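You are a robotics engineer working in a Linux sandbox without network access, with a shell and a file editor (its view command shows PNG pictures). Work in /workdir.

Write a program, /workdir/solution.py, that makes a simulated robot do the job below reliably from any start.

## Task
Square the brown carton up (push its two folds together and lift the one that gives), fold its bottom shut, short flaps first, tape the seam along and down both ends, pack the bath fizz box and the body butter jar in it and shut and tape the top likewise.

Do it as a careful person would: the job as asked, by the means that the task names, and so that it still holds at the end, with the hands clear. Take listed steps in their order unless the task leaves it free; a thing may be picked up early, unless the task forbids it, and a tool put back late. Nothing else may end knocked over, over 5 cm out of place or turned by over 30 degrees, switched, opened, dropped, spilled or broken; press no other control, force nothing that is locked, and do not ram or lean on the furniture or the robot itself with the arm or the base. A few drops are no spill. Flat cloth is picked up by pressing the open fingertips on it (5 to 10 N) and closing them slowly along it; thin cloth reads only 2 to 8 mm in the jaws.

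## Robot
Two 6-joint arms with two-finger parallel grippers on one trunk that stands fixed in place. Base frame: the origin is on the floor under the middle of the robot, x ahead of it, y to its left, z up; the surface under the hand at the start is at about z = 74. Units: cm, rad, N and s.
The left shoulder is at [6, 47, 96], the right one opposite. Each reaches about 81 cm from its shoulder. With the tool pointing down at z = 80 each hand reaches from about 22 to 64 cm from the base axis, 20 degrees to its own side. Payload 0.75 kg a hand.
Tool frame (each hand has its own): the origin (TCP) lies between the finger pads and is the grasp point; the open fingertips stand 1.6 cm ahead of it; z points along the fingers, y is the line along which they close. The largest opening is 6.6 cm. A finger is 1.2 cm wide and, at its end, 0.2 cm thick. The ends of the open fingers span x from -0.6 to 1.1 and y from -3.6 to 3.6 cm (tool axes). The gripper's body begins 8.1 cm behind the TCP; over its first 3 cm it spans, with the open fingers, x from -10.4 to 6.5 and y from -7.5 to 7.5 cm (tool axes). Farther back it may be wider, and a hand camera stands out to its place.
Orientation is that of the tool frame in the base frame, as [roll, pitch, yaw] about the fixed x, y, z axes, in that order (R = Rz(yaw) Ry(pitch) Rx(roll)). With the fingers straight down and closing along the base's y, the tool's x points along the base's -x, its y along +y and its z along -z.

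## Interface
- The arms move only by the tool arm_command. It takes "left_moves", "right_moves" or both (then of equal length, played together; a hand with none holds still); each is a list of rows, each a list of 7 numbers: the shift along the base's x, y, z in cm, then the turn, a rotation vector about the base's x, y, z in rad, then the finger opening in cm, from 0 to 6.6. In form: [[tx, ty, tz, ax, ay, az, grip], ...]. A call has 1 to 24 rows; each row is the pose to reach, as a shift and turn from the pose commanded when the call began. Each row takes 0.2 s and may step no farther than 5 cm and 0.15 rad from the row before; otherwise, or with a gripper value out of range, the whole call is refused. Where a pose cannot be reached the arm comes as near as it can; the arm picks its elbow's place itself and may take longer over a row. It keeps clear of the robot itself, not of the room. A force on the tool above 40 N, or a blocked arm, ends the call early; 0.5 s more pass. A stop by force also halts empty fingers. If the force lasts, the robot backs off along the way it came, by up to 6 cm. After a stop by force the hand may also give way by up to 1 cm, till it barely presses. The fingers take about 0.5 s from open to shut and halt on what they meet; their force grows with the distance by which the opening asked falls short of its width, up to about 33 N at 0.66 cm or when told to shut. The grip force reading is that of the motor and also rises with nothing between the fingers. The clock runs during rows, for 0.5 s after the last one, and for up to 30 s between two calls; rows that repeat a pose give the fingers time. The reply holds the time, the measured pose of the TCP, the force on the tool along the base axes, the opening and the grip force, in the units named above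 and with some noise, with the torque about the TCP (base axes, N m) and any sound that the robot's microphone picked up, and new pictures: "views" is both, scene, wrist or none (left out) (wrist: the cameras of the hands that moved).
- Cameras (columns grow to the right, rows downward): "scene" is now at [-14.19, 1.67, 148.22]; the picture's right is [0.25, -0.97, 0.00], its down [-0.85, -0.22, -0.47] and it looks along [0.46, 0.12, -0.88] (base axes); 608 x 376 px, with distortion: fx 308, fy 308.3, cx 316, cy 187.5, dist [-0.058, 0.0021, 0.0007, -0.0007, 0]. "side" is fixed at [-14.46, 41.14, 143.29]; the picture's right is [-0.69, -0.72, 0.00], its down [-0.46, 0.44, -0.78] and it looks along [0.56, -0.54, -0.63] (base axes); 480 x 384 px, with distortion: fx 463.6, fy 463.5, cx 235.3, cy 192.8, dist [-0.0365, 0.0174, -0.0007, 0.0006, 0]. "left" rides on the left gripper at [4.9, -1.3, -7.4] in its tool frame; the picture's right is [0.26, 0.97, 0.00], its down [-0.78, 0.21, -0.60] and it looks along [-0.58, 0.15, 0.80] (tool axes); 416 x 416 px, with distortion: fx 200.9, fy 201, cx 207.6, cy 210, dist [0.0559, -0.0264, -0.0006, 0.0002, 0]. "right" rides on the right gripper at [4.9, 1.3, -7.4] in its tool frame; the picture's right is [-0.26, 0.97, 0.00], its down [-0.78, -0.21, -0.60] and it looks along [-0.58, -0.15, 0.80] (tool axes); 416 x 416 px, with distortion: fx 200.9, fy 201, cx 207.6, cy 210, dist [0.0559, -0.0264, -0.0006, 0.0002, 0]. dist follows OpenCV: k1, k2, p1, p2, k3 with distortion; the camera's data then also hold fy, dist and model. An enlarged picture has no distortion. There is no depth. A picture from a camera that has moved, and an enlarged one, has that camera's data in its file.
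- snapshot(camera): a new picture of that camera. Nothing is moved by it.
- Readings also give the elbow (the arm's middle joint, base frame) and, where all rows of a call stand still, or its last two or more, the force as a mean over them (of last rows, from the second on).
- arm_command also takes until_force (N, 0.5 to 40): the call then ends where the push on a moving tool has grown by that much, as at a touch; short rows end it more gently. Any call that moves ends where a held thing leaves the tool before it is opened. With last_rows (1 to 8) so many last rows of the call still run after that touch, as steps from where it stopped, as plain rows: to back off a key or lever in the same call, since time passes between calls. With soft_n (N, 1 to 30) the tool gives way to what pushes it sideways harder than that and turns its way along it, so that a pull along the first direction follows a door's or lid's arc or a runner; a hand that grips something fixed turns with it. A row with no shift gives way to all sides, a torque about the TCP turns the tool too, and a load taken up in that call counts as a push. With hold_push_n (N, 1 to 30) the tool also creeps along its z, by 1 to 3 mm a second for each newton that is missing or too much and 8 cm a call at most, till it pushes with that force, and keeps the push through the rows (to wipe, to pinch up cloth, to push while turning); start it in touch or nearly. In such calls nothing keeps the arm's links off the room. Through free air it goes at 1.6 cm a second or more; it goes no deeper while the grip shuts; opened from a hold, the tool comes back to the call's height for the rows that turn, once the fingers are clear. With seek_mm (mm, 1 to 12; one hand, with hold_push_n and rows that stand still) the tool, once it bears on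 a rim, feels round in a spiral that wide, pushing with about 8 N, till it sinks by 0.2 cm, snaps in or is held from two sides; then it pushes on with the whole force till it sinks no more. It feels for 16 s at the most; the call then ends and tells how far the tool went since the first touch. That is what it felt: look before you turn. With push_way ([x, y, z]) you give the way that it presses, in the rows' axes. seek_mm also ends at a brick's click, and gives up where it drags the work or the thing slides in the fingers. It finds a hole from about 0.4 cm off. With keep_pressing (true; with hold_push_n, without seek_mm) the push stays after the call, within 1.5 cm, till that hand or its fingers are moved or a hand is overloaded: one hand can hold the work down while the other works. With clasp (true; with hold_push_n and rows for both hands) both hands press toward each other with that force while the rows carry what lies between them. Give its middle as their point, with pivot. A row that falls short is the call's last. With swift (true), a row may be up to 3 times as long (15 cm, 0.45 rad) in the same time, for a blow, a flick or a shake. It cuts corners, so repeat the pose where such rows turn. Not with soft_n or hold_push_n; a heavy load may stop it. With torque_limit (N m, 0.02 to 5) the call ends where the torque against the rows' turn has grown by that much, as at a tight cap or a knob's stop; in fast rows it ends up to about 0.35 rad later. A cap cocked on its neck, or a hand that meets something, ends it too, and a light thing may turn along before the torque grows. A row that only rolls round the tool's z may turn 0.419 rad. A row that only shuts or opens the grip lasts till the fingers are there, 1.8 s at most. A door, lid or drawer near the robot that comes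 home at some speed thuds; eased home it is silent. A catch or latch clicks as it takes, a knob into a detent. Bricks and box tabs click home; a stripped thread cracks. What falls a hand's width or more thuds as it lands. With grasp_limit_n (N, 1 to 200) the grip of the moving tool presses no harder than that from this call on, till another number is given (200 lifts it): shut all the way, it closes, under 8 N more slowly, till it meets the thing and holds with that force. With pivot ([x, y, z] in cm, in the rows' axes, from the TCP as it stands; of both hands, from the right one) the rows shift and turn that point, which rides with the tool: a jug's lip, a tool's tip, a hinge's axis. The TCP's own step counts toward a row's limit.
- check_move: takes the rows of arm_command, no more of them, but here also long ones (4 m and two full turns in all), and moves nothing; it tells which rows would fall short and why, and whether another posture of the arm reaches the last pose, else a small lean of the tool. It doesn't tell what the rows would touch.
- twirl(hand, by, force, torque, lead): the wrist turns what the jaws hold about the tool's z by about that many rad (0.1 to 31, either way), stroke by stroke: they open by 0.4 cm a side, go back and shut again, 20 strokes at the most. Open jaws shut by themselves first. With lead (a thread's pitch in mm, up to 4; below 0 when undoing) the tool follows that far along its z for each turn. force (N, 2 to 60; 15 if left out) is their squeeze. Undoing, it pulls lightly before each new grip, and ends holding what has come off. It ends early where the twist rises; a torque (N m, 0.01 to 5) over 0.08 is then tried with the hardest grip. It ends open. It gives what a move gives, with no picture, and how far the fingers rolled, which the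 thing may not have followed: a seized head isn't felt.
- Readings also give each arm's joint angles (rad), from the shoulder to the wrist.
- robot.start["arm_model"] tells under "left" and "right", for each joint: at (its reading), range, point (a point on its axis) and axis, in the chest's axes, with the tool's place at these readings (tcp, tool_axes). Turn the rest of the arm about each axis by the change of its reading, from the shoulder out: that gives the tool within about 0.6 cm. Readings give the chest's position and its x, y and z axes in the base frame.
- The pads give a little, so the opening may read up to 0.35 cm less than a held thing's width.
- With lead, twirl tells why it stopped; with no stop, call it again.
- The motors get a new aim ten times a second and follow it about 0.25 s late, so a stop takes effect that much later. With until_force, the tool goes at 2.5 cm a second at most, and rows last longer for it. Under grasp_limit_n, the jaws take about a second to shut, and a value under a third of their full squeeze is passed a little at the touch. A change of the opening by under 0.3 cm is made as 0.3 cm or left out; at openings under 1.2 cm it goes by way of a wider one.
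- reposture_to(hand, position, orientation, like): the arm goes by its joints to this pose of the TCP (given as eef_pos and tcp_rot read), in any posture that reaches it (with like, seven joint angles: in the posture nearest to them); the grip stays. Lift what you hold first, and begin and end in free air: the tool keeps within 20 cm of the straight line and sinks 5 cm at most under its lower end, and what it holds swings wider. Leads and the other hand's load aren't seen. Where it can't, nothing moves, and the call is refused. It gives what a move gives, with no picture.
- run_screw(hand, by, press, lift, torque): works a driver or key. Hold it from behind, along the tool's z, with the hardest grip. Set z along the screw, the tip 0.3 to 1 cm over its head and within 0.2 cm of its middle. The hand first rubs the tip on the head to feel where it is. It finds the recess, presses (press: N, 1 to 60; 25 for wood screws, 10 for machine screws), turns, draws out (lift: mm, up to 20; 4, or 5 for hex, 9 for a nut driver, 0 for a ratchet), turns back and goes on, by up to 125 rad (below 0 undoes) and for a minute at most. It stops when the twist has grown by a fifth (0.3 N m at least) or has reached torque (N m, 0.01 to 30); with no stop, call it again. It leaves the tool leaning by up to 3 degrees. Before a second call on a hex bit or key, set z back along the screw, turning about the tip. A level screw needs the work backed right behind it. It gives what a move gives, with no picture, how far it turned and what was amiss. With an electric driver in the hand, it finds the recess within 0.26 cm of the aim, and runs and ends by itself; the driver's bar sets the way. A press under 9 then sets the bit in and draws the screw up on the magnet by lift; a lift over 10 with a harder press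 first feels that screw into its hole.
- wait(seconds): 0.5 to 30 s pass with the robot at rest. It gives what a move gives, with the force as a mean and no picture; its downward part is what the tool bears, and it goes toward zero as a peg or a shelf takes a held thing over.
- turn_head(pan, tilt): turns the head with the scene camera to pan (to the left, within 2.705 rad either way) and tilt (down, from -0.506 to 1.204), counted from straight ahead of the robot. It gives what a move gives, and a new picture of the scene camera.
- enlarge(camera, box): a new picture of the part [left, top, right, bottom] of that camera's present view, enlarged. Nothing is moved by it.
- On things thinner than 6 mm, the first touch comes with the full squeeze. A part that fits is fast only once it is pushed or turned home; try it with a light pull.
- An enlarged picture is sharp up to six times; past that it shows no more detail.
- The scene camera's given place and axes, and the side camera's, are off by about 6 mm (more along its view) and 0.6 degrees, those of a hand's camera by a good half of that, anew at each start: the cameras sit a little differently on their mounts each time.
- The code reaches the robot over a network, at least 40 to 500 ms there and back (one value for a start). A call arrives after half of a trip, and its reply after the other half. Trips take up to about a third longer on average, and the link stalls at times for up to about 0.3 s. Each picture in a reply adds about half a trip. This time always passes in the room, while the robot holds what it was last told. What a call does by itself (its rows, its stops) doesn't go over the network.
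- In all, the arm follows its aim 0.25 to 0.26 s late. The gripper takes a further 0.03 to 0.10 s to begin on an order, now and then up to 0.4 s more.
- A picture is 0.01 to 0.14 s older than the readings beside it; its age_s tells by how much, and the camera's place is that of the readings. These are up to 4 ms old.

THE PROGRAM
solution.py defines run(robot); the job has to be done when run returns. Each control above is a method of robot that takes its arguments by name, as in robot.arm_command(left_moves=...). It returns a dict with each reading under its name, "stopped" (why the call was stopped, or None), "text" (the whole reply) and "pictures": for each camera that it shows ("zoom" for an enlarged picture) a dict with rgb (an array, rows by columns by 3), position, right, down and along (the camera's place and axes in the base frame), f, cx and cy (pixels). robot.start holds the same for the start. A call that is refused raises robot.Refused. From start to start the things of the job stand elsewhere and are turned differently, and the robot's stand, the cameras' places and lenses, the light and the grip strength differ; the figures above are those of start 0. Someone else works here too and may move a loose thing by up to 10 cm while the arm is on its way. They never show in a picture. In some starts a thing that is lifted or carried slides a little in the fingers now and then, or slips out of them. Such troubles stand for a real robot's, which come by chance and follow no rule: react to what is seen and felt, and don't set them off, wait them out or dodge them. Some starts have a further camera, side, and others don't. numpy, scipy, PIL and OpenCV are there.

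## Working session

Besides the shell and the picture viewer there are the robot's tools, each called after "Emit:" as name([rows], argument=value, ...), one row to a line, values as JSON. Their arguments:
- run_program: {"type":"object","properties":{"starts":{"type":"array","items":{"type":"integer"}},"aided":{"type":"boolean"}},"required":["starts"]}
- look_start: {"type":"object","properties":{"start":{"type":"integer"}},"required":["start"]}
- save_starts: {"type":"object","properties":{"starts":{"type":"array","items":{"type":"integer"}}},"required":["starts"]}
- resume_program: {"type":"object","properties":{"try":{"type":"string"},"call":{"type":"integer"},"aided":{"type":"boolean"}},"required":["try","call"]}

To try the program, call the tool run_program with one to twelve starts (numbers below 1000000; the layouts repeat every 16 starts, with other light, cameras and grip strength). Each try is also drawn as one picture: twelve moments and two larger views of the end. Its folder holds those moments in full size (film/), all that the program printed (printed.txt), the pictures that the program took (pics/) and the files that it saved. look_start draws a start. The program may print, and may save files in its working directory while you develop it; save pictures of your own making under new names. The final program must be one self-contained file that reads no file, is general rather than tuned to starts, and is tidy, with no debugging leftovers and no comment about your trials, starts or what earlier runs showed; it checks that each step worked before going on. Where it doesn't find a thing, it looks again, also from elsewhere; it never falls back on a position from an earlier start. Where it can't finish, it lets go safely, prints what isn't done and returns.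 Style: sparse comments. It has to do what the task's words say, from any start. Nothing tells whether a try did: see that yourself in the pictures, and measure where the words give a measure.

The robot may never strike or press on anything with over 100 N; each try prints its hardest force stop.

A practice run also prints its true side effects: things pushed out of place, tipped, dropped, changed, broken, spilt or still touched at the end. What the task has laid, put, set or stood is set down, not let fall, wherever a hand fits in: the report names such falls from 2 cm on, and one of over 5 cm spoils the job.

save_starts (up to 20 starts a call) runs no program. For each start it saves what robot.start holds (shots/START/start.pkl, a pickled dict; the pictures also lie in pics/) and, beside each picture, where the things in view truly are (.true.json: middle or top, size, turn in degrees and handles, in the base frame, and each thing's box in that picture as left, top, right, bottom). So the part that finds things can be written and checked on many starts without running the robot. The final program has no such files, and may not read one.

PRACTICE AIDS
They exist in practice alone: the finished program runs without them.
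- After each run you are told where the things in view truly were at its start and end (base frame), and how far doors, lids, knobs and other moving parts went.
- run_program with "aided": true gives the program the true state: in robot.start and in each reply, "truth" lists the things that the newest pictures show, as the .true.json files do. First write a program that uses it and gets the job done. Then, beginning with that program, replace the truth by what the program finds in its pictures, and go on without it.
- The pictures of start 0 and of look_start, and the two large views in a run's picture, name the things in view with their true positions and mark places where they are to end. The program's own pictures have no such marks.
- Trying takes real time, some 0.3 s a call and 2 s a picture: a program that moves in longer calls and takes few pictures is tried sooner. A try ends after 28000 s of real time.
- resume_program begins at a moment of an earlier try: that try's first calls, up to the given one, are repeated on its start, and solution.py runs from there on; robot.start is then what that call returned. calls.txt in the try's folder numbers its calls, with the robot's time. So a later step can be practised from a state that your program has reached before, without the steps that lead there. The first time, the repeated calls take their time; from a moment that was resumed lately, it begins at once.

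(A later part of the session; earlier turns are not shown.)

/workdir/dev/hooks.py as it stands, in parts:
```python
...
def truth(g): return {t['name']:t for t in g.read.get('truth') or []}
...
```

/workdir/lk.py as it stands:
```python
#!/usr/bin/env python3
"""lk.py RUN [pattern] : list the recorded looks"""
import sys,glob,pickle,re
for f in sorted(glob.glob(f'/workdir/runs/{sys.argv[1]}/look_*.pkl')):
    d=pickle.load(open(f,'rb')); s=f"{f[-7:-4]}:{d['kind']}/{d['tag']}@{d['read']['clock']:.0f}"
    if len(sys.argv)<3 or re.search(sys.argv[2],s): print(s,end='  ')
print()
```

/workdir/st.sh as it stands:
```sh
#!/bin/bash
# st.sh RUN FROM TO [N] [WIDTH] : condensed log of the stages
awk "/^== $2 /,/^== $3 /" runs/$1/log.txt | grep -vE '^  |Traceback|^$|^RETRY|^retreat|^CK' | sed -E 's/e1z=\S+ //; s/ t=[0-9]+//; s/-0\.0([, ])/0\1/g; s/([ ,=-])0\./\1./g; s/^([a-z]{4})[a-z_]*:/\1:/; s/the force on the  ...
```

Emit:
resume_program(try="069_start22", call=256, aided=true)

```text
start 22: the program ran to its end; ended at 1048 s after 360 calls; force stops 1, the hardest at 40 N; side effects: none; picture: runs/070_start22/film.png
truly, at the start (base frame, cm): brown carton middle [36.5, -12.6, 74.2], turned -96.0 degrees; bath fizz box middle [35.8, 11.2, 77.4], turned -168.0 degrees; brown carton inside top [32.8, -12.2, 81.8], turned -96.0 degrees; body butter jar middle [34.3, 20.2, 77.6], turned -171.0 degrees; brown carton left bottom flap middle [29.1, -8.8, 74.8], turned to 0.0 degrees (shut 90.0, open 0.0); brown carton left wall middle [36.8, -9.6, 74.8], turned to 2.0 degrees (shut 90.0, open 0.0); brown carton front bottom flap middle [28.4, -11.7, 74.2], turned to 0.0 degrees (shut 90.0, open 0.0); order board middle [35.0, 15.9, 74.4],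 turned -171.0 degrees; brown carton left top flap middle [44.5, -10.5, 74.8], turned to 0.0 degrees (shut 90.0, open 0.0); brown carton front top flap middle [44.6, -13.5, 74.2], turned to 0.0 degrees (shut 90.0, open 0.0); brown carton back bottom flap middle [26.7, -26.6, 75.1], turned to 0.0 degrees (shut 90.0, open 0.0); brown carton back wall middle [34.8, -27.5, 75.1], turned to 178.0 degrees (shut 90.0, open 0.0); brown carton back top flap middle [42.9, -28.4, 75.1], turned to 0.0 degrees (shut 90.0, open 0.0); carton leaflet middle [69.9, -20.0, 87.3], turned -110.0 degrees
truly, at the end (base frame, cm): brown carton middle [38.4, 2.8, 78.5], turned -11.0 degrees; bath fizz box middle [34.2, -6.8, 77.2], turned 165.0 degrees; brown carton inside top [36.9, -4.7, 74.8], turned -11.0 degrees; body butter jar middle [44.4, -6.5, 77.4], turned 161.0 degrees; red tape gun middle [40.5, -58.3, 76.9], turned 11.0 degrees; brown carton front top flap middle [37.6, -0.9, 82.8], turned to 90.3 degrees (shut 90.0, open 0.0); order board middle [35.0, 16.1, 74.4], turned -171.0 degrees; brown carton left top flap middle [30.2, -3.4, 82.4], turned to 90.0 degrees (shut 90.0, open 0.0); brown carton left wall middle [26.4, -2.7, 78.5], turned to 89.7 degrees (shut 90.0, open 0.0); brown carton back top flap middle [36.2, -8.6, 82.8], turned to 90.3 degrees (shut 90.0, open 0.0); brown carton right top flap middle [43.7, -6.1, 82.4], turned to 90.0 degrees (shut 90.0, open 0.0); brown carton front bottom flap middle [37.6, -0.9, 74.2], turned to 90.0 degrees (shut 90.0, open 0.0); brown carton left bottom flap middle [30.2, -3.4, 74.5], turned to 89.7 degrees (shut 90.0, open 0.0); brown carton right wall middle [47.4, -6.8, 78.5], turned to 89.7 degrees (shut 90.0, open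 0.0); brown carton back wall middle [35.5, -12.3, 78.5], turned to 90.3 degrees (shut 90.0, open 0.0); brown carton back bottom flap middle [36.2, -8.6, 74.2], turned to 90.0 degrees (shut 90.0, open 0.0)
truly, parts that move: brown carton left bottom flap turns from 90 (shut) to 0 (open) degrees: 0 at the start, 0 to 102.2 on the way, 89.7 at the end; brown carton left wall turns from 90 (shut) to 0 (open) degrees: 2 at the start, 2 to 135 on the way, 89.7 at the end; brown carton front bottom flap turns from 90 (shut) to 0 (open) degrees: 0 at the start, -103.6 to 90.3 on the way, 90 at the end; brown carton left top flap turns from 90 (shut) to 0 (open) degrees: 0 at the start, -1.5 to 104.3 on the way, 90 at the end; brown carton front top flap turns from 90 (shut) to 0 (open) degrees: 0 at the start, -100.8 to 90.3 on the way, 90.3 at the end; brown carton back bottom flap turns from 90 (shut) to 0 (open) degrees: 0 at the start, -99 to 90.3 on the way, 90 at the end; brown carton back wall turns from 90 (shut) to 0 (open) degrees: 178 at the start, 45 to 178 on the way, 90.3 at the end; brown carton back top flap turns from 90 (shut) to 0 (open) degrees: 0 at the start, -105.1 to 90.3 on the way, 90.3 at the end
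retry t=502 pack_box the box is not in its place in the carton
retry t=698 fold_three_flaps forced
retry t=800 fold_three_flaps stopped in row 3 (right hand): the force on the tool passed its limit 
done
```

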